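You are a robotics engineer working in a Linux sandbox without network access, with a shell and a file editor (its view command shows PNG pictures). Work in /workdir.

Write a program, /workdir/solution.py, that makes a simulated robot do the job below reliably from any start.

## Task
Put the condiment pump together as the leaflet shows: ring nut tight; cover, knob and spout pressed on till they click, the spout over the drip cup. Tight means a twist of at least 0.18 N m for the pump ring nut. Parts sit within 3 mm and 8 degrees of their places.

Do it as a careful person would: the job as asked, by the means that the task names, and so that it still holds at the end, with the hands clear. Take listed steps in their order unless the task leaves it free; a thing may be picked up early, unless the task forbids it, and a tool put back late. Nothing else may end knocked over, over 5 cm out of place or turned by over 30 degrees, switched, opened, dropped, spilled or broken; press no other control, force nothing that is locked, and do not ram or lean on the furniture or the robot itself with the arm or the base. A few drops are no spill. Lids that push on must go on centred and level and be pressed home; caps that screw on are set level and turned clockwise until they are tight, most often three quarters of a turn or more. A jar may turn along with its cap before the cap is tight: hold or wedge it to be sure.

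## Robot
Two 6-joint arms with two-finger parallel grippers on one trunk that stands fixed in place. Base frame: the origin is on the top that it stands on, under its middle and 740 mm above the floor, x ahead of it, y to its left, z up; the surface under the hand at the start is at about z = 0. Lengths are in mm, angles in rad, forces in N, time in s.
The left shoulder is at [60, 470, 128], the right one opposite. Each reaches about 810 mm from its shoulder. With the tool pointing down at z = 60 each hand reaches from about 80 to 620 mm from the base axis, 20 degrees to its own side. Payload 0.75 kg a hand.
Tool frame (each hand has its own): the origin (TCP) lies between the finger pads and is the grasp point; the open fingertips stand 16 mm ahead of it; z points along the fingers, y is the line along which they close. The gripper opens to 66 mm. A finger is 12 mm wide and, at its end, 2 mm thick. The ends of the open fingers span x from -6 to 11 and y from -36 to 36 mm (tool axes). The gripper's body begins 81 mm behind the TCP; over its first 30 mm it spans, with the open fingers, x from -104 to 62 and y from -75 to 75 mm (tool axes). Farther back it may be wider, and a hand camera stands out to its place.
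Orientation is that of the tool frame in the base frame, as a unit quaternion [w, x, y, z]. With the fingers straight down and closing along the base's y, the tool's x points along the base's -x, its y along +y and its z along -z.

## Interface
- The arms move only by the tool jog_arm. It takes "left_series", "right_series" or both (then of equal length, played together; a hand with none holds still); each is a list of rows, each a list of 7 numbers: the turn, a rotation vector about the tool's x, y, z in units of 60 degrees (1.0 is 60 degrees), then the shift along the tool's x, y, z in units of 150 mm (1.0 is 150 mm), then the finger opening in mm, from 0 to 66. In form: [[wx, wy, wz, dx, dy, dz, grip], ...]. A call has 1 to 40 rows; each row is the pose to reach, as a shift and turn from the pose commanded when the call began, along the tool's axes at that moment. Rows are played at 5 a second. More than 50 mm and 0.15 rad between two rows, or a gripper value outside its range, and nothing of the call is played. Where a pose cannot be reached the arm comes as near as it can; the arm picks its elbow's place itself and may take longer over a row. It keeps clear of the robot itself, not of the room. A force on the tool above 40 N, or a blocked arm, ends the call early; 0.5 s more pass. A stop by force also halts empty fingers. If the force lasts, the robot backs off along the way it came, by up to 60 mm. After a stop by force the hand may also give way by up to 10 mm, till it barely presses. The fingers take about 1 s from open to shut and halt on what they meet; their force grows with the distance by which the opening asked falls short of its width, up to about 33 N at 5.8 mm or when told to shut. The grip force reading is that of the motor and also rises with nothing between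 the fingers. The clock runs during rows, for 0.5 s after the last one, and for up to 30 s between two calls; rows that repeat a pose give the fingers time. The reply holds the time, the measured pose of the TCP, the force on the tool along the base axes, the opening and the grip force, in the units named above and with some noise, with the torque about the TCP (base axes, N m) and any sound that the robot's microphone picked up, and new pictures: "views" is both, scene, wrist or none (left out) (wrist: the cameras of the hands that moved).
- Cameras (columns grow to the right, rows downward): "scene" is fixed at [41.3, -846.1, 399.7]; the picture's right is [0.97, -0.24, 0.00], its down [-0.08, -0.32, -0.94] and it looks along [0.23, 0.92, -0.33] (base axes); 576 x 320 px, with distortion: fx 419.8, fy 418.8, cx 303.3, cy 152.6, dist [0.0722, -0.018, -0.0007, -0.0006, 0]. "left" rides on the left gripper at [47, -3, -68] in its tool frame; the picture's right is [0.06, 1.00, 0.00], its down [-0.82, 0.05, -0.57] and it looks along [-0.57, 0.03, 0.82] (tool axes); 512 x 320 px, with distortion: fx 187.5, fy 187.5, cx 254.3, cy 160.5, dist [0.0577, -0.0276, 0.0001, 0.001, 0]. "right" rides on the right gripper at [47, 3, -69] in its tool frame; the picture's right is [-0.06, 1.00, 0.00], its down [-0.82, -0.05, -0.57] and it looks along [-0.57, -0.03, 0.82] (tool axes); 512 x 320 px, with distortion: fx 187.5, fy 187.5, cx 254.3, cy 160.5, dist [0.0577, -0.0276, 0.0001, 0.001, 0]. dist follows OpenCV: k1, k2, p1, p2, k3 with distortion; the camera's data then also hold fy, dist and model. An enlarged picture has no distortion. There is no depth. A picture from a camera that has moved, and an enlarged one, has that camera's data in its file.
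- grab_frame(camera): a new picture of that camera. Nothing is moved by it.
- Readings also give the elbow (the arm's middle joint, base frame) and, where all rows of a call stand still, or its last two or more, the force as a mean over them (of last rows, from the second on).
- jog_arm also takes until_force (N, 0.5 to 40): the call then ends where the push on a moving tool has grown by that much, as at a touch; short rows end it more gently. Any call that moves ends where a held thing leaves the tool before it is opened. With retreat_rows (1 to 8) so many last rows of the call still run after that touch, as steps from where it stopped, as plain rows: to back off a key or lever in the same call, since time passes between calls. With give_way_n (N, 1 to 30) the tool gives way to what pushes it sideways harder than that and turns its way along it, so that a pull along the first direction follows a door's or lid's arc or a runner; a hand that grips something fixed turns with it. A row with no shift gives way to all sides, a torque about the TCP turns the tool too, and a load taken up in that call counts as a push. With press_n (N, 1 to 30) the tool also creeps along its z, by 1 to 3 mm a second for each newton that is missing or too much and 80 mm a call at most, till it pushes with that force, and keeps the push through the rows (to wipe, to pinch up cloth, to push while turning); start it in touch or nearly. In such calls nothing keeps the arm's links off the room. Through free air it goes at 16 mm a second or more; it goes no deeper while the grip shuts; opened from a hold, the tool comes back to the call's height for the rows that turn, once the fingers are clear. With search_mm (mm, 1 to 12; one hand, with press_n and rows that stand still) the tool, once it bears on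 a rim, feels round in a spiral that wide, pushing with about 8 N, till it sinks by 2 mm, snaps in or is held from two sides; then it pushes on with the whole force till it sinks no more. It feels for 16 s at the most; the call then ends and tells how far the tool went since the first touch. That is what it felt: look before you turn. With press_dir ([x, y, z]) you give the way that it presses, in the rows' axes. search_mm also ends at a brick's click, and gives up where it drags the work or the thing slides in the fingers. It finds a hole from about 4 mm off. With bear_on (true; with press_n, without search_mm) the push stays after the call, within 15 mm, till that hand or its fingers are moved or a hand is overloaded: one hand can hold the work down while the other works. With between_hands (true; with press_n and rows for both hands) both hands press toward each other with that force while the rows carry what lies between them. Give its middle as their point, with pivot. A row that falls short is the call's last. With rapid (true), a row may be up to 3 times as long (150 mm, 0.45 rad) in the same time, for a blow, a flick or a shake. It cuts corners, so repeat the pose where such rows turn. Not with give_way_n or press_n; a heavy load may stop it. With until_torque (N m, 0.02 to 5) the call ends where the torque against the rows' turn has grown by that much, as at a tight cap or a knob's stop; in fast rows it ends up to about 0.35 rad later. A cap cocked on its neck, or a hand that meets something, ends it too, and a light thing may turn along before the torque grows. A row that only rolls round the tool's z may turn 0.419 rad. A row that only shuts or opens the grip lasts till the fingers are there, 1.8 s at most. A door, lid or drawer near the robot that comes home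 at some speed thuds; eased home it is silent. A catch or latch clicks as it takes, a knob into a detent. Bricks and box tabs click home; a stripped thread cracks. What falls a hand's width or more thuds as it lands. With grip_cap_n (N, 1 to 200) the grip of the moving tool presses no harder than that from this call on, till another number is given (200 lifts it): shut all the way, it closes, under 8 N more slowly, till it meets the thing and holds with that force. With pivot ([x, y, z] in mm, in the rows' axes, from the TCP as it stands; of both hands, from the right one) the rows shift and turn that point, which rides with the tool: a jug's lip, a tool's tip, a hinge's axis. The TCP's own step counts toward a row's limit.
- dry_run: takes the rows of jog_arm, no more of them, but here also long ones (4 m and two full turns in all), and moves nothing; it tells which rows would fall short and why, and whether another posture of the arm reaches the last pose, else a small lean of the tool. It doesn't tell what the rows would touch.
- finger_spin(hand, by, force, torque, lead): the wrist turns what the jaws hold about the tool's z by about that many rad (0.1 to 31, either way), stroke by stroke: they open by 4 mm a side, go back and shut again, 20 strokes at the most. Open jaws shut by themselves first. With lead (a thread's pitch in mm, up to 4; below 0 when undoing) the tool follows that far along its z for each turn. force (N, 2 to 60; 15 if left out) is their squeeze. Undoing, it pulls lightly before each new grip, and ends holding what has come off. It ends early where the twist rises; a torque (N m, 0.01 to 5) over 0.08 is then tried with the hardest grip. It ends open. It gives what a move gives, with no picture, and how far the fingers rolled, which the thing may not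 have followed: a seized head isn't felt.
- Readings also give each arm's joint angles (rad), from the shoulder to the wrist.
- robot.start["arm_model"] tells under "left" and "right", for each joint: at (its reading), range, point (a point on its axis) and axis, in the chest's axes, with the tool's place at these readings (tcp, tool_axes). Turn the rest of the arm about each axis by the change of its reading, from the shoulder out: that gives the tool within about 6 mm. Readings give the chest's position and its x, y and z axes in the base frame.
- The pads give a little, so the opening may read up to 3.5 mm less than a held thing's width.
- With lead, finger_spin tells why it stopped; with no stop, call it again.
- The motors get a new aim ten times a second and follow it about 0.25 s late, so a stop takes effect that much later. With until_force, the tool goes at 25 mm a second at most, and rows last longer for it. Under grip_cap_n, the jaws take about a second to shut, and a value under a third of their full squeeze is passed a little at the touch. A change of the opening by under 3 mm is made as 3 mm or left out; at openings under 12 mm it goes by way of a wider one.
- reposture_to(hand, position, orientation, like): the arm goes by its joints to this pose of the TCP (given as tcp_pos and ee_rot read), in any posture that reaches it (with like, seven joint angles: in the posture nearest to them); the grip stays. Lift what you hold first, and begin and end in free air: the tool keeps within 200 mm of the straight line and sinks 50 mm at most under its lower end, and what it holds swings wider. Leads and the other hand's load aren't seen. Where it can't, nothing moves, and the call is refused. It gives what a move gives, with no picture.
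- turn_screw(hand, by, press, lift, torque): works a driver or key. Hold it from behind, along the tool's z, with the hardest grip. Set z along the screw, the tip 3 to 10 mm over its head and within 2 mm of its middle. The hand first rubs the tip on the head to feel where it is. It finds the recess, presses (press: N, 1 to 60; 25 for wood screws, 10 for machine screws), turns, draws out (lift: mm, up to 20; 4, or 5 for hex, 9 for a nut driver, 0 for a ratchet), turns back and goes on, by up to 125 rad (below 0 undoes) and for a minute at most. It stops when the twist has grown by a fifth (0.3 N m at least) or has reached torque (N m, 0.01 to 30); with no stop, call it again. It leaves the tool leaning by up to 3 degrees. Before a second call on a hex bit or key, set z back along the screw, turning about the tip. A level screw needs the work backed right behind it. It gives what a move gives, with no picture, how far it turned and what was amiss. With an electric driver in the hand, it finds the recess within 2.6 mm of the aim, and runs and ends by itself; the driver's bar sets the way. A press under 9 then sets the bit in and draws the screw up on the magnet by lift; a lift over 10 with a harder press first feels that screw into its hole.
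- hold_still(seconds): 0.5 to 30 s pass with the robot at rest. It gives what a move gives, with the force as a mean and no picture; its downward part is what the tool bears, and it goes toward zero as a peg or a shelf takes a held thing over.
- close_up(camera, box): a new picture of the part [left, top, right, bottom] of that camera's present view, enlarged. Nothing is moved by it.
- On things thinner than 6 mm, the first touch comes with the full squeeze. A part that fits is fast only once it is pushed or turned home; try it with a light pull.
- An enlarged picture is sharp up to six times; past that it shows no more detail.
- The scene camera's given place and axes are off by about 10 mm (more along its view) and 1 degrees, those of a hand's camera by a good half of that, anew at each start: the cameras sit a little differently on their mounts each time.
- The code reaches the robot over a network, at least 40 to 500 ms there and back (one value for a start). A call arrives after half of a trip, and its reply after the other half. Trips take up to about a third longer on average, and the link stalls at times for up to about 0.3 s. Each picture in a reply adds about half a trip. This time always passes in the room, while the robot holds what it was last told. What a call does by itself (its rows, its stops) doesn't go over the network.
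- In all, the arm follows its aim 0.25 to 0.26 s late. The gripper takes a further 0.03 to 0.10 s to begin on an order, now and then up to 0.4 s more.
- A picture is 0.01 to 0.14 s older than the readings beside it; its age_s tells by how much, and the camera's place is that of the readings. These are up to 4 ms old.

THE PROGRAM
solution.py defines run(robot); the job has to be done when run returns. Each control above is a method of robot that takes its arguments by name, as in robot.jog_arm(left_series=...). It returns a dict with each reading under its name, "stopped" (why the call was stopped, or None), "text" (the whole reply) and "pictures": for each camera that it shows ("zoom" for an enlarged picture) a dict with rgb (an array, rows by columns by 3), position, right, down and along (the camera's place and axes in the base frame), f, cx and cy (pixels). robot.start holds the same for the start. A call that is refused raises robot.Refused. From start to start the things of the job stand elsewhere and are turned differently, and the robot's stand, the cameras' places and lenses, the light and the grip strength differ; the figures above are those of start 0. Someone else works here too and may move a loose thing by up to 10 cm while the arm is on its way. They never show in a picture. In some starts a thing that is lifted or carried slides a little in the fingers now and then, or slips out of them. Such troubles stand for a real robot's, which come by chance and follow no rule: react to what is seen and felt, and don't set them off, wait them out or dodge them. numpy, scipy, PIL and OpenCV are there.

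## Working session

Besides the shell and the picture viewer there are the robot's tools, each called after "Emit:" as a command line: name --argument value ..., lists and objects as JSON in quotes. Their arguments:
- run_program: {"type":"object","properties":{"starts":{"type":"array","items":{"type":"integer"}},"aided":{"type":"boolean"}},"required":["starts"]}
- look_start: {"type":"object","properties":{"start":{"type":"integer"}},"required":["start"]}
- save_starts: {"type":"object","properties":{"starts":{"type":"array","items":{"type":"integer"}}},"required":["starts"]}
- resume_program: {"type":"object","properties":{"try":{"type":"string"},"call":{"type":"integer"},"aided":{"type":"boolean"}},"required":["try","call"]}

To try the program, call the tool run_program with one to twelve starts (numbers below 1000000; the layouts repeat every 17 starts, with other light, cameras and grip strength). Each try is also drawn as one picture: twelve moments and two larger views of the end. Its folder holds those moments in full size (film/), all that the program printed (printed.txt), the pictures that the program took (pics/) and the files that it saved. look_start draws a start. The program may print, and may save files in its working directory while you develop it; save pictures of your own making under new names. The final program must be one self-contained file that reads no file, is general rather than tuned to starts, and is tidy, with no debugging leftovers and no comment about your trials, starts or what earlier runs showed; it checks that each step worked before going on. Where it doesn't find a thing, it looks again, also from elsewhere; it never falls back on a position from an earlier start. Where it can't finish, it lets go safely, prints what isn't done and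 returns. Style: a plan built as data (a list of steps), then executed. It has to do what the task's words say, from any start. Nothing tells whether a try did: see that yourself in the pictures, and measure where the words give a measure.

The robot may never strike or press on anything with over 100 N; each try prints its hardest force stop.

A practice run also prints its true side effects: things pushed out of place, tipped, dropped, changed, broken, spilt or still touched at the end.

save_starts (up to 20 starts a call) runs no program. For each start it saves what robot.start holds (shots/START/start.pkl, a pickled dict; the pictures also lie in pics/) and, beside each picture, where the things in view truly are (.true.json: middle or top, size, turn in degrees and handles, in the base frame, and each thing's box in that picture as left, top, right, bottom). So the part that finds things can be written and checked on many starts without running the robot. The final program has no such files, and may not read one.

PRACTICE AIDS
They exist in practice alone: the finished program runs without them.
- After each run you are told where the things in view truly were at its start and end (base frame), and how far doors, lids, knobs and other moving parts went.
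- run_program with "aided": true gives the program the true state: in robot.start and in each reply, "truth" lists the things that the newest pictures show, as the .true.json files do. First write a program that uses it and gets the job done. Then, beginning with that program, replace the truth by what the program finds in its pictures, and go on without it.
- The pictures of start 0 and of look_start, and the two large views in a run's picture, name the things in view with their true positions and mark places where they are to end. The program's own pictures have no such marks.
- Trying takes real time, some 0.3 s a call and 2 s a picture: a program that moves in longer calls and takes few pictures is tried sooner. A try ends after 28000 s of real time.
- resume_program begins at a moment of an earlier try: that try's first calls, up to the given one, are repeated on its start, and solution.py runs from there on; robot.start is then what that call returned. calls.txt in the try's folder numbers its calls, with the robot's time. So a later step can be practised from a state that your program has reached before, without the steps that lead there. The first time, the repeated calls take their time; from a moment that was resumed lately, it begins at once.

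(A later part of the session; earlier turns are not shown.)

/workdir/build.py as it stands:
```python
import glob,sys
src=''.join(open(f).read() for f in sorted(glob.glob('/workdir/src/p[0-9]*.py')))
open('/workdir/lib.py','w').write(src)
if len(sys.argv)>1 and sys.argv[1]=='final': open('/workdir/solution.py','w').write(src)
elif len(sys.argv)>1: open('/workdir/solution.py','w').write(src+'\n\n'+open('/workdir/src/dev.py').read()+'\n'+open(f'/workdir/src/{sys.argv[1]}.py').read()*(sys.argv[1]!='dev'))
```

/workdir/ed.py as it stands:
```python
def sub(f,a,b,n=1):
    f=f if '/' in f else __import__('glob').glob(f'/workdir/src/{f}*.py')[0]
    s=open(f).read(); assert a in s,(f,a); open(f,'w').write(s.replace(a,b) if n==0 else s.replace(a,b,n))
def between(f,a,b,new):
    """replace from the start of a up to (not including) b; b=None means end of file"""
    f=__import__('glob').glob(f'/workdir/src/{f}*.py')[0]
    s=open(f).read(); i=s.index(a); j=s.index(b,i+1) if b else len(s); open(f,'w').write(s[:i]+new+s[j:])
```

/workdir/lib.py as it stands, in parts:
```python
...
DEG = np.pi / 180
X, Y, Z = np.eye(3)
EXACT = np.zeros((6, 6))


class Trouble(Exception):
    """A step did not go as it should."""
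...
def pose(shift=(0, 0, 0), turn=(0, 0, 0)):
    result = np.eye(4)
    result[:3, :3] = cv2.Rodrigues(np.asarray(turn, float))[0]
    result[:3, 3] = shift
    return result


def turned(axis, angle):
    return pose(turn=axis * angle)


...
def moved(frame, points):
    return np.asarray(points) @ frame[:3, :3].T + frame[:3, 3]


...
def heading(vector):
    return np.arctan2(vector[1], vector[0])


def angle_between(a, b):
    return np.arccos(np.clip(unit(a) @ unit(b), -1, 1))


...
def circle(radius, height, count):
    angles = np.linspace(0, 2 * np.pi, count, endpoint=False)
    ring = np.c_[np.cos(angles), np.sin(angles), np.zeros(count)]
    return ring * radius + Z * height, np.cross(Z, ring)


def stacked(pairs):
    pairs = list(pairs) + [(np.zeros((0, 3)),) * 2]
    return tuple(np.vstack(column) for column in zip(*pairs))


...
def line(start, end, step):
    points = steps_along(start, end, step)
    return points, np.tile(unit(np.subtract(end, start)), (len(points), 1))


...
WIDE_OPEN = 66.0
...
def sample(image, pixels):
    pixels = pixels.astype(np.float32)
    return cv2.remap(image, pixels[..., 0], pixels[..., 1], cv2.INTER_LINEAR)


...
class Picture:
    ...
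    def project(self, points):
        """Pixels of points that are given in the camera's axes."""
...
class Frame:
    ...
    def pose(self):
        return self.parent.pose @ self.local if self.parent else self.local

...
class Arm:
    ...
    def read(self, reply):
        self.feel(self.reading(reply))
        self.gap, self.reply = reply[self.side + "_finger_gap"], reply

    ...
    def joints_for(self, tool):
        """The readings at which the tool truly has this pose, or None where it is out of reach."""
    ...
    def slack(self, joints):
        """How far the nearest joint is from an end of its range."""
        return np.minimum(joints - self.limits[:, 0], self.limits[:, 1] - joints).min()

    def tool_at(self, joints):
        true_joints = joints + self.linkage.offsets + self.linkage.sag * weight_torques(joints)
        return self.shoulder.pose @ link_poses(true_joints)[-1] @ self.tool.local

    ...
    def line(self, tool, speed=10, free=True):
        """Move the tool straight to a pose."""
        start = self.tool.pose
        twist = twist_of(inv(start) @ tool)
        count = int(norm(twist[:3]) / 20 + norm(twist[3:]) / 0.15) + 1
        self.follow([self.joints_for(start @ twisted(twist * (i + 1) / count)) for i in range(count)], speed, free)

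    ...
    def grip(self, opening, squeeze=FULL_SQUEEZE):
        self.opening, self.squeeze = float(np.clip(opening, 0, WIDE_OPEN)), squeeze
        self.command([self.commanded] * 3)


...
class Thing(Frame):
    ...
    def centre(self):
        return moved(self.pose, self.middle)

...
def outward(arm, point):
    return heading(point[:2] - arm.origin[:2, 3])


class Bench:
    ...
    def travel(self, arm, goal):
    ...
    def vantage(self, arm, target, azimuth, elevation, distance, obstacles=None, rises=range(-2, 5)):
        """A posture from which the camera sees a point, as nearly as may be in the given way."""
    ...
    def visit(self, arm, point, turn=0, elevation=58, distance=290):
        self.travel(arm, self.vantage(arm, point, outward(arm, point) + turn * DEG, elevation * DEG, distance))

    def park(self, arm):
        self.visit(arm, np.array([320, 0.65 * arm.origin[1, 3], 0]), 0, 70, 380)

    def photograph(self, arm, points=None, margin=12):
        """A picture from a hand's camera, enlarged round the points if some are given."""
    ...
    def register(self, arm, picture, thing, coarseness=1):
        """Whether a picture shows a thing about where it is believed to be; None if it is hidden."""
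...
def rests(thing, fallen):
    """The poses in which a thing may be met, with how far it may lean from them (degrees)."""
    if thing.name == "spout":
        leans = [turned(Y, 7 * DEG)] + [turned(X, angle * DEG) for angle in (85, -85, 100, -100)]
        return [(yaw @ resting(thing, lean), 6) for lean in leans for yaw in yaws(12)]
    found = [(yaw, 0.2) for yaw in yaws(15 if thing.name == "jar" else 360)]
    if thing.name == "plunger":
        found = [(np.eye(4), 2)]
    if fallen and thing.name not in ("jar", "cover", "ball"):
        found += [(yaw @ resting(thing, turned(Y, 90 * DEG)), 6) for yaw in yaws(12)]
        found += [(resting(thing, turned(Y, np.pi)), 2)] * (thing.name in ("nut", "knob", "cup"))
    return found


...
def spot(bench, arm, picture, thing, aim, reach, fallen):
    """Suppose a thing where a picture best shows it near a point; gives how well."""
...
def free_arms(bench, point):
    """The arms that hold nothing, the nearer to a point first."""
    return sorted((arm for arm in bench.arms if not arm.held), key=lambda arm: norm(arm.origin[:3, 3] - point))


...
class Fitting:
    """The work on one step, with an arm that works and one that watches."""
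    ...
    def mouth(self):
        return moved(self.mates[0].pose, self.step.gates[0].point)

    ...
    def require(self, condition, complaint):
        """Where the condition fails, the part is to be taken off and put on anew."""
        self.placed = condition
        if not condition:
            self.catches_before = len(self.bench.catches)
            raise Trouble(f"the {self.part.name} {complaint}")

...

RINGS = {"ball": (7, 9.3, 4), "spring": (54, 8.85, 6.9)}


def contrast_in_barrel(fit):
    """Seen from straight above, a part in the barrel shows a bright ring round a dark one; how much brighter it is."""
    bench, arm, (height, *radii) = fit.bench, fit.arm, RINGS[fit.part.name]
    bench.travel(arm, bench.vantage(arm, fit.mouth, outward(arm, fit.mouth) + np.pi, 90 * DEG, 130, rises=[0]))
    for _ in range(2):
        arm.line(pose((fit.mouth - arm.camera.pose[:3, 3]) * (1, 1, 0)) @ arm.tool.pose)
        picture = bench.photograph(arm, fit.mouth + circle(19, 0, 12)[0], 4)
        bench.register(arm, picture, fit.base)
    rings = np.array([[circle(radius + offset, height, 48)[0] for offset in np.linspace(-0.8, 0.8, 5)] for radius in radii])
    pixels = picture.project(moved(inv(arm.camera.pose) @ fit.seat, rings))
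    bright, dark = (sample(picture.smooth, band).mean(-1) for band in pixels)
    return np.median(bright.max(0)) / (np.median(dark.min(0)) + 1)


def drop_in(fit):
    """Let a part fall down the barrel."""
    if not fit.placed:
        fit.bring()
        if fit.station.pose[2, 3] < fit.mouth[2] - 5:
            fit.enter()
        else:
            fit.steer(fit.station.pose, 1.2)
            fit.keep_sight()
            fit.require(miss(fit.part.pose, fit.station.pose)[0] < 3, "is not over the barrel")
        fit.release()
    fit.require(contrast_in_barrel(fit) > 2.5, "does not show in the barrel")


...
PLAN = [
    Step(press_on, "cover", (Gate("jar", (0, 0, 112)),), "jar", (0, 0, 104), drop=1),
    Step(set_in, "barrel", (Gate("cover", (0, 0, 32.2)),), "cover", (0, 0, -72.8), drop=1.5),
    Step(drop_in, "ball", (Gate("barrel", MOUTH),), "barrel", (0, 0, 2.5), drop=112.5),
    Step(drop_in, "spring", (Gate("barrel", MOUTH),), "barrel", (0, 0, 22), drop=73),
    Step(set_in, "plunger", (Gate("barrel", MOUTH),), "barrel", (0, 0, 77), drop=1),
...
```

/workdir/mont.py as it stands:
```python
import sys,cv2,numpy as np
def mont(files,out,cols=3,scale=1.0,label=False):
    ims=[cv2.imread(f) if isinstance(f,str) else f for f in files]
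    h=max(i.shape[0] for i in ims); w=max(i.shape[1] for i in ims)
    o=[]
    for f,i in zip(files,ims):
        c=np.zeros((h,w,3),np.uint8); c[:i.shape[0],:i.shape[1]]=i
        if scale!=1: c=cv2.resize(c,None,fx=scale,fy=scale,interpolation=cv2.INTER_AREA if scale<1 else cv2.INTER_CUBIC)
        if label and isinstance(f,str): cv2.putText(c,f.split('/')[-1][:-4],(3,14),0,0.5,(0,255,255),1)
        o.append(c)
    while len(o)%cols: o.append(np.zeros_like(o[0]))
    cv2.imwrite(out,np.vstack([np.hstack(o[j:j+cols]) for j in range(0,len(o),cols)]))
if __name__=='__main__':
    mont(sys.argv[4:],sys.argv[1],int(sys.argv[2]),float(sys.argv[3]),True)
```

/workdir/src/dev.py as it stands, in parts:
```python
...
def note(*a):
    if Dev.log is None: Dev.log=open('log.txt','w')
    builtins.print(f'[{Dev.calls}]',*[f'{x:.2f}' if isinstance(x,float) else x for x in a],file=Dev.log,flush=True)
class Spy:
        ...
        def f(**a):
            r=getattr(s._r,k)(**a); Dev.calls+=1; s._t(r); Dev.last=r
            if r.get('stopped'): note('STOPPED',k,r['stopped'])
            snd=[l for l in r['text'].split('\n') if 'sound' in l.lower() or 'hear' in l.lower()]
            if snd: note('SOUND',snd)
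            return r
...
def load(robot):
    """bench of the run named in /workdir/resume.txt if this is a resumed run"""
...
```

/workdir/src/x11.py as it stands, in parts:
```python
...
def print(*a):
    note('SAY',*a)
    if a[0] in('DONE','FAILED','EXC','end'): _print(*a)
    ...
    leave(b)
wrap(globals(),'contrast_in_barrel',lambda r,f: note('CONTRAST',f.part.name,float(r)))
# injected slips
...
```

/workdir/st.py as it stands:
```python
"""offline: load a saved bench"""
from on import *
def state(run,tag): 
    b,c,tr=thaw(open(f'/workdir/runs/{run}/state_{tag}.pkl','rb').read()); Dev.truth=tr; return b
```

```bash
cd /workdir && cat > t14.py <<'E'
from st import *
import glob
seen={}
for d in sorted(glob.glob('runs/04[235]_start*')):
    n=int(d.split('start')[1]); 
    if not os.path.exists(d+'/state_barrel.pkl'): continue
    b=state(d[5:],'barrel'); f=Fitting(b,PLAN[2]); out=[]
    for arm in free_arms(b,f.mouth):
        try:
            q=b.vantage(arm,f.mouth,outward(arm,f.mouth)+np.pi,90*DEG,130,np.empty((0,3)),[0])
            cam=arm.tool_at(q)@arm.camera.local
            ok=[arm.joints_for(pose(s)@arm.tool_at(q)) is not None for s in (4*X,-4*X,4*Y,-4*Y)]
            out.append(f'{arm.side[0]} h{cam[2,3]-f.mouth[2]:.0f} slack{arm.slack(q):.2f} {all(ok)} r{norm((arm.origin[:3,3]-f.mouth)[:2]):.0f}')
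        except Trouble: out.append(arm.side[0]+' NO')
    print(n%17,d[5:],out)
E
python t14.py | sort -n
```

```text
0 042_start0 ['l h150 slack0.19 True r516', 'r h130 slack0.18 True r552']
0 043_start51 ['l h150 slack0.19 True r514', 'r h150 slack0.18 True r553']
0 045_start68 ['l h130 slack0.19 True r515', 'r h130 slack0.19 True r554']
1 043_start18 ['r h149 slack0.16 True r502', 'l NO']
1 045_start35 ['r h130 slack0.15 True r501', 'l NO']
2 043_start19 ['l h130 slack0.08 True r549', 'r h150 slack0.20 True r571']
3 043_start20 ['r h149 slack0.18 True r535', 'l h130 slack0.17 True r612']
4 042_start4 ['r h130 slack0.20 True r534', 'l h150 slack0.09 True r597']
4 043_start21 ['r h130 slack0.19 True r533', 'l h149 slack0.09 True r595']
5 043_start22 ['r h150 slack0.14 True r568', 'l h149 slack0.10 True r582']
6 042_start6 ['l h130 slack0.15 True r539', 'r h130 slack0.17 True r586']
6 043_start23 ['l h150 slack0.16 True r539', 'r h150 slack0.17 True r586']
7 043_start24 ['l h130 slack0.07 True r455', 'r NO']
8 043_start25 ['l h150 slack0.19 True r528', 'r h150 slack0.14 True r558']
9 042_start9 ['r h130 slack0.16 True r493', 'l h150 slack0.08 True r599']
9 045_start43 ['r h130 slack0.16 True r496', 'l h150 slack0.08 True r599']
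10 042_start10 ['l h149 slack0.13 True r567', 'r h130 slack0.09 True r597']
10 043_start27 ['l h130 slack0.13 True r569', 'r h150 slack0.10 True r598']
10 045_start44 ['l h150 slack0.14 True r566', 'r h130 slack0.09 True r595']
11 042_start11 ['l h150 slack0.16 True r519', 'r h130 slack0.17 True r603']
11 045_start45 ['l h130 slack0.16 True r517', 'r h150 slack0.17 True r604']
12 043_start29 ['l h130 slack0.08 True r536', 'r h130 slack0.19 True r597']
13 042_start13 ['l h150 slack0.12 True r507', 'r h149 slack0.14 True r573']
13 045_start47 ['l h150 slack0.14 True r509', 'r h150 slack0.15 True r572']
14 042_start14 ['r h130 slack0.12 True r539', 'l h149 slack0.13 True r564']
14 045_start48 ['r h150 slack0.12 True r540', 'l h150 slack0.13 True r562']
15 042_start15 ['r h130 slack0.17 True r526', 'l h150 slack0.10 True r545']
15 045_start49 ['r h130 slack0.18 True r530', 'l h149 slack0.09 True r544']
16 043_start33 ['l h149 slack0.13 True r515', 'r h150 slack0.14 True r564']
```

```bash
cd /workdir && python - <<'E'
from ed import *
between('p8','RINGS = {','def drop_in(','''RINGS = {"ball": (7, 9.3, 4), "spring": (54, 8.85, 6.9)}


def contrast_in_barrel(fit, arm):
    """Seen from straight above, a part in the barrel shows a bright ring round a dark one; how much brighter it is."""
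    bench, (height, *radii) = fit.bench, RINGS[fit.part.name]
    bench.travel(arm, bench.vantage(arm, fit.mouth, outward(arm, fit.mouth) + np.pi, 90 * DEG, 130, NO_POINTS, [0]))
    for _ in range(2):
        arm.line(pose((fit.mouth - arm.camera.pose[:3, 3]) * (1, 1, 0)) @ arm.tool.pose)
        picture = bench.photograph(arm, fit.mouth + circle(19, 0, 12)[0], 4)
        bench.register(arm, picture, fit.base)
    rings = np.array([[circle(radius + offset, height, 48)[0] for offset in np.linspace(-0.8, 0.8, 5)] for radius in radii])
    pixels = picture.project(moved(inv(arm.camera.pose) @ fit.seat, rings))
    bright, dark = (sample(picture.smooth, band).mean(-1) for band in pixels)
    return np.median(bright.max(0)) / (np.median(dark.min(0)) + 1)


def shows_in_barrel(fit):
    for arm in free_arms(fit.bench, fit.mouth):
        with suppress(Trouble):
            return contrast_in_barrel(fit, arm) > 2.2
    raise Trouble("no camera can look down the barrel")


''')
sub('p8','fit.require(contrast_in_barrel(fit) > 2.5,','fit.require(shows_in_barrel(fit),')
sub('p1','EXACT = np.zeros((6, 6))\n','EXACT = np.zeros((6, 6))\nNO_POINTS = np.zeros((0, 3))\n')
sub('p1','[(np.zeros((0, 3)),) * 2]','[(NO_POINTS, NO_POINTS)]')
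sub('p4','''elevation * DEG, distance))

    def park''','''elevation * DEG, distance))
        if not arm.held and arm.opening < WIDE_OPEN:
            arm.grip(WIDE_OPEN)

    def park''')
sub('p5','''        leans = [turned(Y, 7 * DEG)] + [turned(X, angle * DEG) for angle in (85, -85, 100, -100)]
''','''        leans = [turned(Y, angle * DEG) for angle in (7, 20, 33)[:3 if fallen else 1]]
        leans += [turned(X, angle * DEG) for angle in (85, -85, 100, -100)]
''')
for f in('src/x7.py','src/x11.py'):
    s=open(f).read().replace("lambda r,f: note('CONTRAST'","lambda r,f,a: note('CONTRAST'"); open(f,'w').write(s)
E
python build.py x11; grep -n "spout" runs/045_start48/log.txt | sed -n 1,400p | grep -v "match" | tail -40 | cut -c1-220
```

```text
281:[128] EXAMINE spout 0.34 False est-truth [118.19 188.45 -17.04] truth [344.0, -369.0, 30.0] tilt 9 yaw -110.0 est tilt 100.0 yaw -78.0 age 0
316:[131] EXAMINE spout 0.70 True est-truth [-0.16 -0.06  0.29] truth [344.0, -369.0, 30.0] tilt 9 yaw -110.0 est tilt 8.7 yaw 249.5 age 0
331:[132] FOUND spout est-truth [-0.16 -0.06  0.29] truth [344.0, -369.0, 30.0] tilt 9 yaw -110.0 est tilt 8.7 yaw 249.5 age 0
343:[139] DROPS {np.str_('spout'): 36.820222239189604, np.str_('spring'): 31.814252029634112, np.str_('barrel'): 32.11061215448699}
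1330:[893] STEP spout
1364:[931] SAY spout: INJECTED drop from 37
1402:[937] EXAMINE spout 0.49 False est-truth [-4.09  0.16  8.46] truth [338.0, -364.0, 22.0] tilt 33 yaw -114.0 est tilt 7.0 yaw 258.0 age 0
1436:[940] EXAMINE spout 0.45 False est-truth [-5.23  0.91  8.46] truth [338.0, -364.0, 22.0] tilt 33 yaw -114.0 est tilt 7.0 yaw 258.0 age 0
1470:[943] EXAMINE spout 0.41 False est-truth [-14.36 -66.84   8.46] truth [338.0, -364.0, 22.0] tilt 33 yaw -114.0 est tilt 7.0 yaw 270.0 age 0
1504:[946] EXAMINE spout 0.42 False est-truth [2.65 4.88 8.46] truth [338.0, -364.0, 22.0] tilt 33 yaw -114.0 est tilt 7.0 yaw 234.0 age 0
1538:[949] EXAMINE spout 0.44 False est-truth [-30.36 -74.84   4.46] truth [338.0, -364.0, 22.0] tilt 33 yaw -114.0 est tilt 7.0 yaw 270.0 age 0
1556:[952] EXAMINE spout 0.35 False est-truth [ 1.29 -2.58  8.46] truth [338.0, -364.0, 22.0] tilt 33 yaw -114.0 est tilt 7.0 yaw 66.0 age 0
1574:[954] EXAMINE spout 0.41 False est-truth [-2.85  4.16  8.46] truth [338.0, -364.0, 22.0] tilt 33 yaw -114.0 est tilt 7.0 yaw 66.0 age 0
1592:[957] EXAMINE spout 0.42 False est-truth [-6.48 -2.09  8.46] truth [338.0, -364.0, 22.0] tilt 33 yaw -114.0 est tilt 7.0 yaw 258.0 age 0
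1610:[960] EXAMINE spout 0.42 False est-truth [-31.6  -62.84   8.46] truth [338.0, -364.0, 22.0] tilt 33 yaw -114.0 est tilt 7.0 yaw 258.0 age 0
1628:[963] EXAMINE spout 0.25 False est-truth [-51.36 -68.84  -9.04] truth [338.0, -364.0, 22.0] tilt 33 yaw -114.0 est tilt 100.0 yaw 270.0 age 0
1646:[966] EXAMINE spout 0.34 False est-truth [14.65 -1.12 -6.24] truth [338.0, -364.0, 22.0] tilt 33 yaw -114.0 est tilt 85.0 yaw 66.0 age 0
1664:[969] EXAMINE spout 0.41 False est-truth [-27.6  -63.84   8.46] truth [338.0, -364.0, 22.0] tilt 33 yaw -114.0 est tilt 7.0 yaw 258.0 age 0
1682:[972] EXAMINE spout 0.33 False est-truth [ -2.36 -69.84  -9.04] truth [338.0, -364.0, 22.0] tilt 33 yaw -114.0 est tilt 100.0 yaw 270.0 age 0
```

```bash
cd /workdir && cat > t15.py <<'E'
from st import *
run='045_start48'
def data(call):
    f=glob.glob(f'/workdir/runs/{run}/pics/{call:03d}_*.png')[0]
    d=json.load(open(f[:-4]+'.json')); d['rgb']=cv2.imread(f)[...,::-1].copy(); return d
for call in (937,940,943,946,952,954,957):
    b=state(run,'cup'); th=b.things['spout']; th.found=False; arm=b.arms[1]
    try: d=data(call)
    except Exception as e: print(call,'nopic'); continue
    pic=arm.picture(d); arm.gap=0
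    t=time.time(); m=spot(b,arm,pic,th,np.array([338,-364,0.]),27,True)
    print(call,round(m,2),th.centre.round(0),round(angle_between(th.pose[:3,2],Z)/DEG),round(heading(th.pose[:3,0])/DEG+90),round(time.time()-t,1))
E
python t15.py
```

```text
937 nopic
940 0 [ 344. -369.   30.] 9 249 0.0
943 nopic
946 0 [ 344. -369.   30.] 9 249 0.0
952 0 [ 344. -369.   30.] 9 249 0.0
954 nopic
957 nopic
```

```bash
cd /workdir && grep -n "knob" runs/045_start43/log.txt | grep -v " match" | head -30 | cut -c1-220; grep -n "knob" runs/045_start43/log.txt | grep " match" | head -40 | cut -c1-160
```

```text
215:[113] EXAMINE knob 0.28 False est-truth [ 264.27 -126.92   -0.5 ] truth [180.0, -335.0, 18.0] tilt 0 yaw 86.0 est tilt 0.0 yaw 90.0 age 0
226:[117] EXAMINE knob 0.27 False est-truth [ 255.27 -120.92   -0.5 ] truth [180.0, -335.0, 18.0] tilt 0 yaw 86.0 est tilt 0.0 yaw 90.0 age 0
251:[128] EXAMINE knob 0.25 False est-truth [ 263.27 -129.92   -0.5 ] truth [180.0, -335.0, 18.0] tilt 0 yaw 86.0 est tilt 0.0 yaw 90.0 age 0
260:[134] EXAMINE knob 0.25 False est-truth [ 273.27 -120.92   -0.5 ] truth [180.0, -335.0, 18.0] tilt 0 yaw 86.0 est tilt 0.0 yaw 90.0 age 0
265:[136] EXAMINE knob 0.26 False est-truth [ 276.27 -123.92   -0.5 ] truth [180.0, -335.0, 18.0] tilt 0 yaw 86.0 est tilt 0.0 yaw 90.0 age 0
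270:[138] EXAMINE knob 0.22 False est-truth [ 278.27 -123.92   -0.5 ] truth [180.0, -335.0, 18.0] tilt 0 yaw 86.0 est tilt 0.0 yaw 90.0 age 0
358:[148] EXAMINE knob 0.00 False est-truth [ 193.27 -148.92    1.9 ] truth [180.0, -335.0, 18.0] tilt 0 yaw 86.0 est tilt 90.0 yaw 174.0 age 0
376:[151] EXAMINE knob 0.00 False est-truth [ 202.27 -138.92    5.9 ] truth [180.0, -335.0, 18.0] tilt 0 yaw 86.0 est tilt 90.0 yaw 6.0 age 0
394:[154] EXAMINE knob 0.00 False est-truth [ 217.27 -149.92    1.9 ] truth [180.0, -335.0, 18.0] tilt 0 yaw 86.0 est tilt 90.0 yaw 174.0 age 0
428:[157] EXAMINE knob 0.25 False est-truth [283.27 -46.92   5.9 ] truth [180.0, -335.0, 18.0] tilt 0 yaw 86.0 est tilt 90.0 yaw -6.0 age 0
446:[160] EXAMINE knob 0.00 False est-truth [ 120.27 -148.92    1.9 ] truth [180.0, -335.0, 18.0] tilt 0 yaw 86.0 est tilt 90.0 yaw 6.0 age 0
464:[163] EXAMINE knob 0.51 False est-truth [304.27 -67.92   5.9 ] truth [180.0, -335.0, 18.0] tilt 0 yaw 86.0 est tilt 90.0 yaw 90.0 age 0
482:[165] EXAMINE knob 0.47 False est-truth [304.27 -40.92   5.9 ] truth [180.0, -335.0, 18.0] tilt 0 yaw 86.0 est tilt 90.0 yaw 78.0 age 0
484:[168] EXAMINE knob 0.00 False est-truth [ 193.27 -148.92    1.9 ] truth [180.0, -335.0, 18.0] tilt 0 yaw 86.0 est tilt 90.0 yaw 174.0 age 0
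486:[170] EXAMINE knob 0.00 False est-truth [ 202.27 -138.92    5.9 ] truth [180.0, -335.0, 18.0] tilt 0 yaw 86.0 est tilt 90.0 yaw 6.0 age 0
488:[172] EXAMINE knob 0.00 False est-truth [ 217.27 -149.92    1.9 ] truth [180.0, -335.0, 18.0] tilt 0 yaw 86.0 est tilt 90.0 yaw 174.0 age 0
490:[174] EXAMINE knob 0.00 False est-truth [ 120.27 -148.92    1.9 ] truth [180.0, -335.0, 18.0] tilt 0 yaw 86.0 est tilt 90.0 yaw 6.0 age 0
524:[178] EXAMINE knob 0.29 False est-truth [296.84 117.1    5.9 ] truth [180.0, -335.0, 18.0] tilt 0 yaw 86.0 est tilt 90.0 yaw -42.0 age 0
575:[184] EXAMINE knob 0.34 False est-truth [248.84 -18.9    5.9 ] truth [180.0, -335.0, 18.0] tilt 0 yaw 86.0 est tilt 90.0 yaw -66.0 age 0
609:[187] EXAMINE knob 0.51 False est-truth [-12.16  69.1    5.9 ] truth [180.0, -335.0, 18.0] tilt 0 yaw 86.0 est tilt 90.0 yaw 90.0 age 0
643:[190] EXAMINE knob 0.30 False est-truth [  3.84 121.1    5.9 ] truth [180.0, -335.0, 18.0] tilt 0 yaw 86.0 est tilt 90.0 yaw -6.0 age 0
678:[196] EXAMINE knob 0.50 False est-truth [  82.84 -150.9     1.9 ] truth [180.0, -335.0, 18.0] tilt 0 yaw 86.0 est tilt 90.0 yaw 186.0 age 0
712:[200] EXAMINE knob 0.42 False est-truth [ 14.84 129.1    5.9 ] truth [180.0, -335.0, 18.0] tilt 0 yaw 86.0 est tilt 90.0 yaw 186.0 age 0
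746:[203] EXAMINE knob 0.42 False est-truth [-17.  463.6   1.9] truth [180.0, -335.0, 18.0] tilt 0 yaw 86.0 est tilt 90.0 yaw 270.0 age 0
780:[206] EXAMINE knob 0.32 False est-truth [297.  115.6   5.9] truth [180.0, -335.0, 18.0] tilt 0 yaw 86.0 est tilt 90.0 yaw -78.0 age 0
798:[209] EXAMINE knob 0.53 False est-truth [-18.16  42.1    1.9 ] truth [180.0, -335.0, 18.0] tilt 0 yaw 86.0 est tilt 90.0 yaw 90.0 age 0
816:[211] EXAMINE knob 0.49 False est-truth [-15.16  63.1    5.9 ] truth [180.0, -335.0, 18.0] tilt 0 yaw 86.0 est tilt 90.0 yaw 270.0 age 0
818:[214] EXAMINE knob 0.00 False est-truth [  82.84 -150.9     1.9 ] truth [180.0, -335.0, 18.0] tilt 0 yaw 86.0 est tilt 90.0 yaw 186.0 age 0
836:[217] EXAMINE knob 0.46 False est-truth [ 14.84 129.1    5.9 ] truth [180.0, -335.0, 18.0] tilt 0 yaw 86.0 est tilt 90.0 yaw 186.0 age 0
854:[219] EXAMINE knob 0.46 False est-truth [ 14.84 129.1    5.9 ] truth [180.0, -335.0, 18.0] tilt 0 yaw 86.0 est tilt 90.0 yaw 186.0 age 0
190:[108]   match 139 r knob q 0.22 n 52 tw [12.76 -0.88  0.37 -0.06 -0.03  0.19] chi 3.97 t 0.18
191:[108]   match 140 r knob q 0.29 n 52 tw [-4.7  -3.74  0.09 -0.01  0.02 -0.11] chi 1.83 t 0.19
192:[108]   match 141 r knob q 0.22 n 34 tw [ 8.94 -2.17  0.39 -0.04 -0.04  0.1 ] chi 2.89 t 0.11
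209:[112]   match 155 r knob q 0.38 n 53 tw [-1.04  0.15 -0.16 -0.03 -0.    0.  ] chi 0.40 t 0.11
210:[112]   match 156 r knob q 0.35 n 54 tw [-2.58  0.46  0.1  -0.01 -0.04  0.  ] chi 0.83 t 0.11
211:[112]   match 157 r knob q 0.41 n 53 tw [-1.45  9.28 -0.17 -0.01 -0.02  0.16] chi 2.90 t 0.12
212:[113]   match 158 r knob q 0.28 n 173 tw [ 0.17  0.14 -0.12 -0.17  0.02  0.03] chi 0.65 t 0.45
213:[113]   match 159 r knob q 0.28 n 174 tw [-1.85  0.82 -1.73 -0.09  0.23 -0.  ] chi 2.22 t 0.39
214:[113]   match 160 r knob q 0.27 n 166 tw [-1.86  8.98 -0.95 -0.1   0.18  0.14] chi 3.12 t 0.37
220:[116]   match 164 r knob q 0.37 n 40 tw [-0.04 -0.27 -0.03 -0.    0.04 -0.01] chi 0.16 t 0.11
221:[116]   match 165 r knob q 0.43 n 29 tw [ 3.7  -2.44  0.64  0.   -0.08 -0.07] chi 1.40 t 0.10
222:[116]   match 166 r knob q 0.37 n 40 tw [ 5.91 -0.21  1.05  0.01 -0.09  0.05] chi 1.97 t 0.11
223:[117]   match 167 r knob q 0.25 n 117 tw [ 4.82  2.21  1.32  0.04 -0.08  0.1 ] chi 1.86 t 0.39
224:[117]   match 168 r knob q 0.27 n 124 tw [-1.46  0.75  0.67  0.06 -0.12  0.02] chi 0.83 t 0.37
225:[117]   match 169 r knob q 0.24 n 109 tw [ 4.97 -6.22  1.41  0.03 -0.16 -0.23] chi 2.52 t 0.29
236:[120]   match 177 r knob q 0.30 n 40 tw [ 3.89  5.96  0.68  0.05 -0.06  0.03] chi 2.34 t 0.05
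237:[120]   match 178 r knob q 0.20 n 43 tw [-1.29  0.78 -0.05 -0.01 -0.    0.04] chi 0.46 t 0.02
238:[120]   match 179 r knob q 0.19 n 42 tw [ 0.19  1.3   0.18  0.03 -0.02  0.02] chi 0.45 t 0.03
240:[122]   match 180 r knob q 0.32 n 59 tw [ 1.    2.45  0.08  0.04 -0.04  0.02] chi 0.83 t 0.26
241:[122]   match 181 r knob q 0.31 n 54 tw [ 0.76 -0.48  0.03 -0.01 -0.03  0.  ] chi 0.30 t 0.26
242:[122]   match 182 r knob q 0.35 n 59 tw [ 0.21 -5.39 -0.14 -0.04 -0.   -0.03] chi 1.69 t 0.25
245:[127]   match 183 r knob q 0.29 n 25 tw [ 1.02 -0.99  0.1  -0.   -0.02 -0.03] chi 0.43 t 0.13
246:[127]   match 184 r knob q 0.46 n 45 tw [-0.72 -0.31 -0.24 -0.03  0.02 -0.  ] chi 0.34 t 0.14
247:[127]   match 185 r knob q 0.23 n 40 tw [ 0.22  0.64  0.    0.01 -0.01  0.02] chi 0.21 t 0.11
248:[128]   match 186 r knob q 0.26 n 143 tw [-0.41  0.11 -1.53  0.07  0.22 -0.01] chi 1.58 t 0.41
249:[128]   match 187 r knob q 0.26 n 145 tw [-6.01  0.38 -0.05  0.09  0.04  0.01] chi 1.89 t 0.38
250:[128]   match 188 r knob q 0.26 n 142 tw [ 1.23  9.08 -1.37  0.17  0.22  0.19] chi 3.18 t 0.37
253:[131]   match 189 r knob q 0.10 n 23 tw [ 7.93  1.93  0.49  0.02 -0.06 -0.02] chi 2.57 t 0.13
254:[131]   match 190 r knob q 0.20 n 42 tw [ 0.36 -6.08 -0.3  -0.03  0.03 -0.1 ] chi 1.91 t 0.19
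255:[131]   match 191 r knob q 0.49 n 21 tw [ -0.84 -11.53  -0.13  -0.03   0.01  -0.01] chi 3.61 t 0.16
257:[134]   match 192 r knob q 0.28 n 172 tw [-8.79 -1.1  -0.1   0.05  0.13 -0.03] chi 2.71 t 0.48
258:[134]   match 193 r knob q 0.28 n 172 tw [-14.64   4.82  -0.36   0.09   0.2    0.01] chi 4.72 t 0.43
259:[134]   match 194 r knob q 0.20 n 166 tw [-8.51  0.84 -0.61 -0.01  0.08 -0.02] chi 2.71 t 0.42
262:[136]   match 195 r knob q 0.31 n 170 tw [-12.2    2.33  -0.08   0.08   0.1   -0.02] chi 3.80 t 0.49
263:[136]   match 196 r knob q 0.31 n 170 tw [-9.14 17.31 -0.21  0.12  0.13  0.15] chi 6.01 t 0.39
264:[136]   match 197 r knob q 0.31 n 171 tw [-12.28  -6.63   0.04   0.04   0.07  -0.12] chi 4.27 t 0.44
267:[138]   match 198 r knob q 0.28 n 169 tw [-12.76   1.47  -1.     0.02   0.26   0.03] chi 4.08 t 0.48
268:[138]   match 199 r knob q 0.21 n 164 tw [ 0.86 -3.09  0.11 -0.15  0.03 -0.  ] chi 1.11 t 0.42
269:[138]   match 200 r knob q 0.19 n 166 tw [-6.9   0.66 -1.    0.04  0.11  0.01] chi 2.41 t 0.40
342:[147]   match 266 r knob q 0.54 n 78 tw [-1.18 -0.64 -0.11 -5.68  5.52  0.  ] chi 1.70 t 0.22
```

```bash
cd /workdir && ls runs/045_start43/pics | head -40; ls runs/045_start43/pics | wc -l; sed -n 150,275p runs/045_start43/log.txt | grep -v " match" | cut -c1-200; grep FOUND runs/045_start43/log.txt | cut -c1-170
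```

```text
000_left.json
000_left.png
000_right.json
000_right.png
000_scene.json
000_scene.png
004_left.json
004_left.png
007_right.json
007_right.png
009_left.json
009_left.png
010_zoom.json
010_zoom.png
012_zoom.json
012_zoom.png
017_left.json
017_left.png
018_zoom.json
018_zoom.png
019_zoom.json
019_zoom.png
025_left.json
025_left.png
026_zoom.json
026_zoom.png
027_zoom.json
027_zoom.png
033_left.json
033_left.png
034_zoom.json
034_zoom.png
035_zoom.json
035_zoom.png
040_left.json
040_left.png
041_zoom.json
041_zoom.png
042_zoom.json
042_zoom.png
1076
[93] travel l [190. 409. 182.] q [-0.45 -2.27  2.21 -0.05  1.39 -0.04] err [ 2.  3.  3. -1. -6.  1.]
[95] travel l [215. 254. 183.] q [-0.97 -1.81  1.96 -0.04  1.18 -0.04] err [-4. -4.  5.  9. -1. -7.]
[97] EXAMINE ball 0.86 True est-truth [2.16 6.86 0.73] truth [144.0, 177.0, 7.0] tilt 0 yaw 59.0 est tilt 0.0 yaw 90.0 age 0
[98] travel l [255. 343. 283.] q [-0.59 -1.77  1.58 -0.05  1.73 -0.03] err [-4. -1. -6. -5.  4.  4.]
[100] travel r [ 214. -143.  224.] q [ 1.25 -1.61  1.7  -0.21  1.09  0.53] err [ 10.   6.   2. -15.  -0.  11.]
[103] travel r [ 311. -191.  229.] q [ 0.65 -1.53  1.61  0.38  1.22 -0.97] err [-8. -8.  2.  6. -2. -4.]
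[105] travel r [ 334. -307.  192.] q [ 0.52 -1.65  1.8   0.02  1.2  -0.01] err [-3.  4. -3.  8. -2. -6.]
[107] EXAMINE plunger 0.77 True est-truth [2.35 4.11 0.08] truth [382.0, -270.0, 49.0] tilt 0 yaw 90.0 est tilt 0.5 yaw 90.0 age 0
[108] EXAMINE cup 0.80 True est-truth [ 3.25  4.22 -0.16] truth [462.0, -348.0, 19.0] tilt 0 yaw -4.0 est tilt 0.2 yaw 90.0 age 0
[109] EXAMINE collar 0.86 True est-truth [2.52 4.42 0.07] truth [434.0, -398.0, 12.0] tilt 0 yaw -107.0 est tilt 0.1 yaw 90.0 age 0
[110] travel r [ 317. -453.  192.] q [ 0.05 -1.86  1.97  0.02  1.24 -0.02] err [-3.  1.  0.  5.  1. -8.]
[112] EXAMINE nut 0.25 False est-truth [ 238.27 -219.92   -0.5 ] truth [212.0, -248.0, 17.0] tilt 0 yaw -139.0 est tilt 0.0 yaw 90.0 age 0
[113] EXAMINE knob 0.28 False est-truth [ 264.27 -126.92   -0.5 ] truth [180.0, -335.0, 18.0] tilt 0 yaw 86.0 est tilt 0.0 yaw 90.0 age 0
[115] travel r [ 167. -432.  193.] q [ 0.59 -2.39  2.22 -0.13  1.56  0.72] err [ 23.  -0.  -2. -10.   3.  26.]
[117] EXAMINE knob 0.27 False est-truth [ 255.27 -120.92   -0.5 ] truth [180.0, -335.0, 18.0] tilt 0 yaw 86.0 est tilt 0.0 yaw 90.0 age 0
[118] travel r [ 201. -330.  190.] q [ 0.77 -2.08  2.11  0.02  1.32 -0.03] err [-13.  -1.   7.   4.  -7. -13.]
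[120] EXAMINE nut 0.85 True est-truth [ 1.15  3.86 -0.4 ] truth [212.0, -248.0, 17.0] tilt 0 yaw -139.0 est tilt 0.0 yaw 90.0 age 0
[121] travel r [ 132. -314.  193.] q [ 1.01 -2.16  2.14  0.12  1.4  -0.55] err [ 7.  4. -3. -7. -2.  8.]
[124] STOPTEXT ["right hand out of reach, approached as far as the arm can: row 14 (row 14: the arm would meet the robot's body; short by 4.0 mm and 0.017 rad)", "right joints allow a turn about the t
[126] travel r [ 250. -515.  195.] q [-0.25 -2.09  2.09  0.01  1.34 -0.02] err [  6.   4. -12. -10.   7.   7.]
[128] EXAMINE knob 0.25 False est-truth [ 263.27 -129.92   -0.5 ] truth [180.0, -335.0, 18.0] tilt 0 yaw 86.0 est tilt 0.0 yaw 90.0 age 0
[130] travel r [ 151. -202.  191.] q [ 1.23 -1.77  1.9   0.02  1.22 -0.  ] err [-10.   1.   3.   7.   4.  -3.]
[133] travel r [ 391. -422.  199.] q [ 0.17 -1.51  1.62 -0.06  1.38  0.87] err [ 2. -8.  3. -2. -6.  2.]
[134] EXAMINE knob 0.25 False est-truth [ 273.27 -120.92   -0.5 ] truth [180.0, -335.0, 18.0] tilt 0 yaw 86.0 est tilt 0.0 yaw 90.0 age 0
[135] travel r [ 382. -416.  197.] q [ 0.19 -1.53  1.65 -0.05  1.38  0.88] err [ 1.  5. -4.  1.  0. -0.]
[136] EXAMINE knob 0.26 False est-truth [ 276.27 -123.92   -0.5 ] truth [180.0, -335.0, 18.0] tilt 0 yaw 86.0 est tilt 0.0 yaw 90.0 age 0
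[137] travel r [ 390. -425.  198.] q [ 0.16 -1.5   1.62 -0.05  1.39  0.87] err [ 1.  3. -3. -1.  2. -3.]
[138] EXAMINE knob 0.22 False est-truth [ 278.27 -123.92   -0.5 ] truth [180.0, -335.0, 18.0] tilt 0 yaw 86.0 est tilt 0.0 yaw 90.0 age 0
[139] travel r [ 333. -308.  192.] q [ 0.52 -1.65  1.8   0.01  1.2  -0.01] err [-0.  1. -1. -4.  0.  1.]
[279] FOUND blue tray est-truth [-3.42  5.91  1.99] truth [327.0, 265.0, 15.0] tilt 0 yaw -90.0 est tilt 0.0 yaw 90.4 age 0
[279] FOUND green tray est-truth [0.84 2.1  2.  ] truth [327.0, -345.0, 8.0] tilt 0 yaw -90.0 est tilt 0.0 yaw 90.2 age 0
[279] FOUND jar est-truth [0.19 5.78 5.96] truth [307.0, -53.0, 56.0] tilt 0 yaw -112.0 est tilt 0.1 yaw 248.1 age 0
[279] FOUND cover est-truth [-1.84  5.85 -0.1 ] truth [249.0, 229.0, 20.0] tilt 0 yaw 2.0 est tilt 0.0 yaw 88.4 age 0
[279] FOUND barrel est-truth [-4.59  7.13 -0.54] truth [321.0, 337.0, 62.0] tilt 0 yaw -25.0 est tilt 0.1 yaw 90.0 age 0
[279] FOUND ball est-truth [-0.96  6.13  1.98] truth [144.0, 177.0, 7.0] tilt 0 yaw 59.0 est tilt 0.0 yaw 90.0 age 0
[279] FOUND spring est-truth [-2.59  7.65  0.26] truth [371.0, 188.0, 32.0] tilt 0 yaw 22.0 est tilt 0.1 yaw 90.0 age 0
[279] FOUND plunger est-truth [1.94 4.27 0.24] truth [382.0, -270.0, 49.0] tilt 0 yaw 90.0 est tilt 0.4 yaw 90.0 age 0
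[279] FOUND nut est-truth [ 1.04  3.87 -0.4 ] truth [212.0, -248.0, 17.0] tilt 0 yaw -139.0 est tilt 0.0 yaw 90.0 age 0
[279] FOUND collar est-truth [2.4  4.34 0.08] truth [434.0, -398.0, 12.0] tilt 0 yaw -107.0 est tilt 0.1 yaw 90.0 age 0
[279] FOUND knob est-truth [ 278.27 -123.92  -18.  ] truth [180.0, -335.0, 18.0] tilt 0 yaw 86.0 est tilt 0.0 yaw 90.0 age 0
[279] FOUND cup est-truth [ 2.87  4.39 -0.2 ] truth [462.0, -348.0, 19.0] tilt 0 yaw -4.0 est tilt 0.2 yaw 90.0 age 0
[279] FOUND spout est-truth [0.2  1.64 0.92] truth [442.0, -473.0, 12.0] tilt 80 yaw 156.0 est tilt 81.1 yaw 186.2 age 0
```

```bash
cd /workdir && ls runs/045_start43/pics | grep png | sed -n 40,70p | tr '\n' ' '; rm -f v/a.png; python -c "
import mont,glob
fs=[f for f in sorted(glob.glob('runs/045_start43/pics/*.png')) if 114<=int(f.split('/')[-1].split('_')[0])<=132]
print(fs); mont.mont(fs,'v/a.png',3)"
```

```text
099_zoom.png 1000_zoom.png 1001_zoom.png 1003_zoom.png 1004_zoom.png 1006_zoom.png 1007_zoom.png 100_zoom.png 1010_zoom.png 1012_zoom.png 1015_zoom.png 1018_zoom.png 1021_zoom.png 1024_zoom.png 1027_zoom.png 1028_zoom.png 1030_zoom.png 1034_zoom.png 1036_zoom.png 1037_zoom.png 1039_zoom.png 103_zoom.png 1040_zoom.png 1045_zoom.png 1046_zoom.png 1049_zoom.png 104_zoom.png 1050_zoom.png 1052_zoom.png 1054_zoom.png 1057_zoom.png ['runs/045_start43/pics/114_zoom.png', 'runs/045_start43/pics/117_zoom.png', 'runs/045_start43/pics/119_zoom.png', 'runs/045_start43/pics/122_zoom.png', 'runs/045_start43/pics/123_zoom.png', 'runs/045_start43/pics/128_zoom.png', 'runs/045_start43/pics/132_zoom.png']
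```

View /workdir/v/a.png

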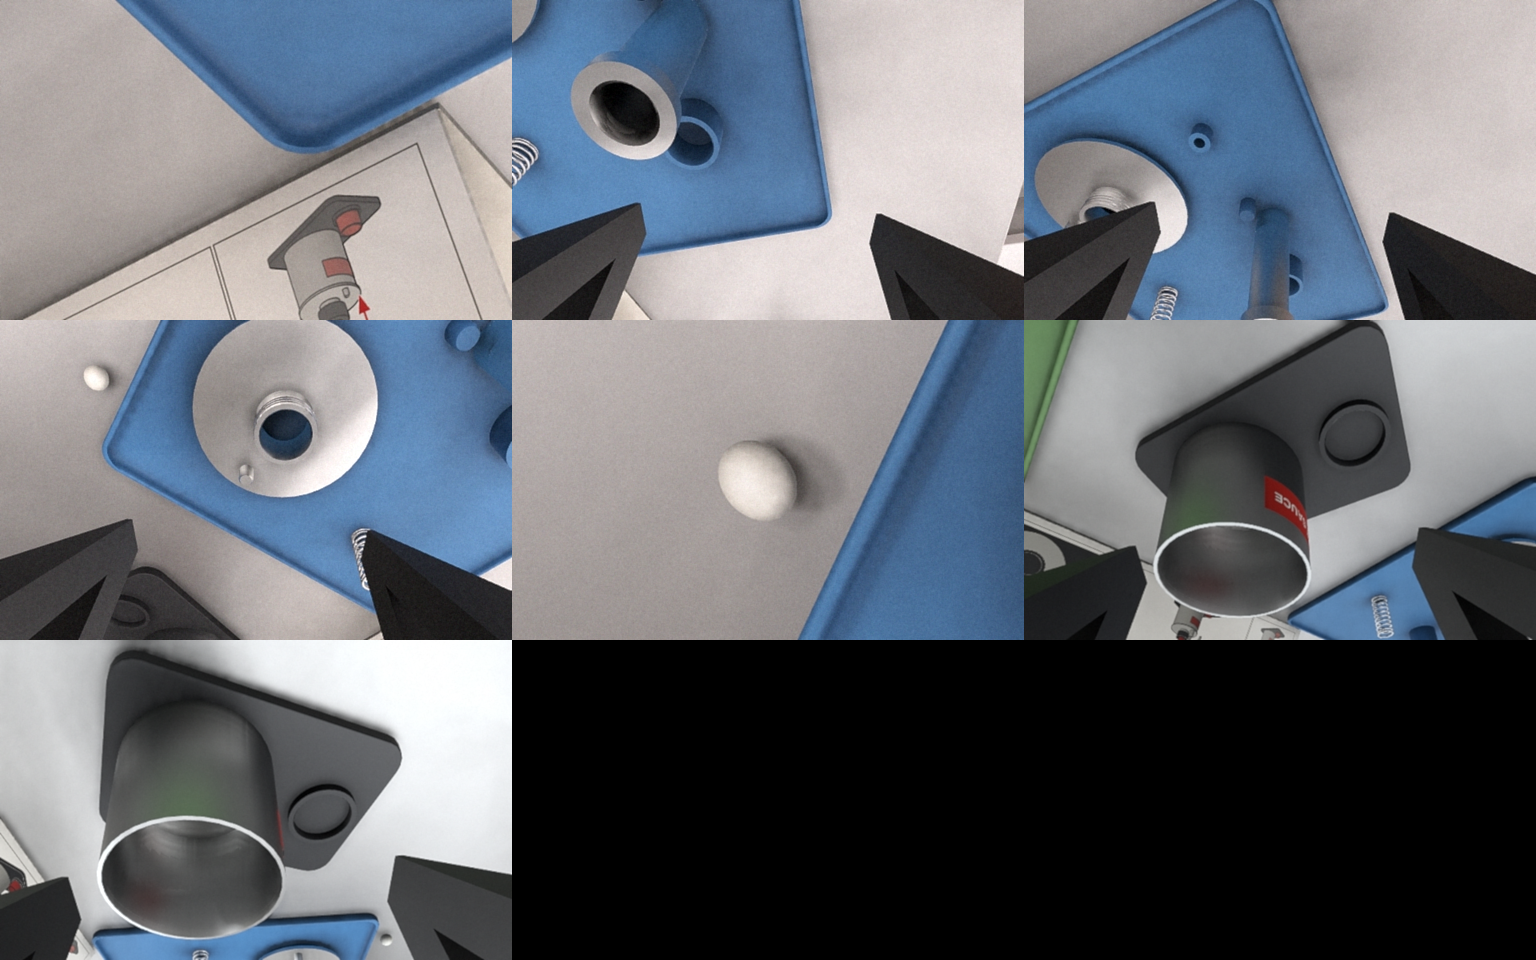

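```bash
cd /workdir && rm -f v/a.png; python -c "
import mont,glob
fs=[f for f in sorted(glob.glob('runs/045_start43/pics/*.png')) if 142<=int(f.split('/')[-1].split('_')[0])<=166]
print(fs); mont.mont(fs,'v/a.png',3)"
```

```text
['runs/045_start43/pics/142_zoom.png', 'runs/045_start43/pics/145_zoom.png', 'runs/045_start43/pics/146_zoom.png', 'runs/045_start43/pics/149_zoom.png', 'runs/045_start43/pics/150_zoom.png', 'runs/045_start43/pics/152_zoom.png', 'runs/045_start43/pics/158_zoom.png', 'runs/045_start43/pics/159_zoom.png', 'runs/045_start43/pics/163_zoom.png', 'runs/045_start43/pics/166_zoom.png']
```

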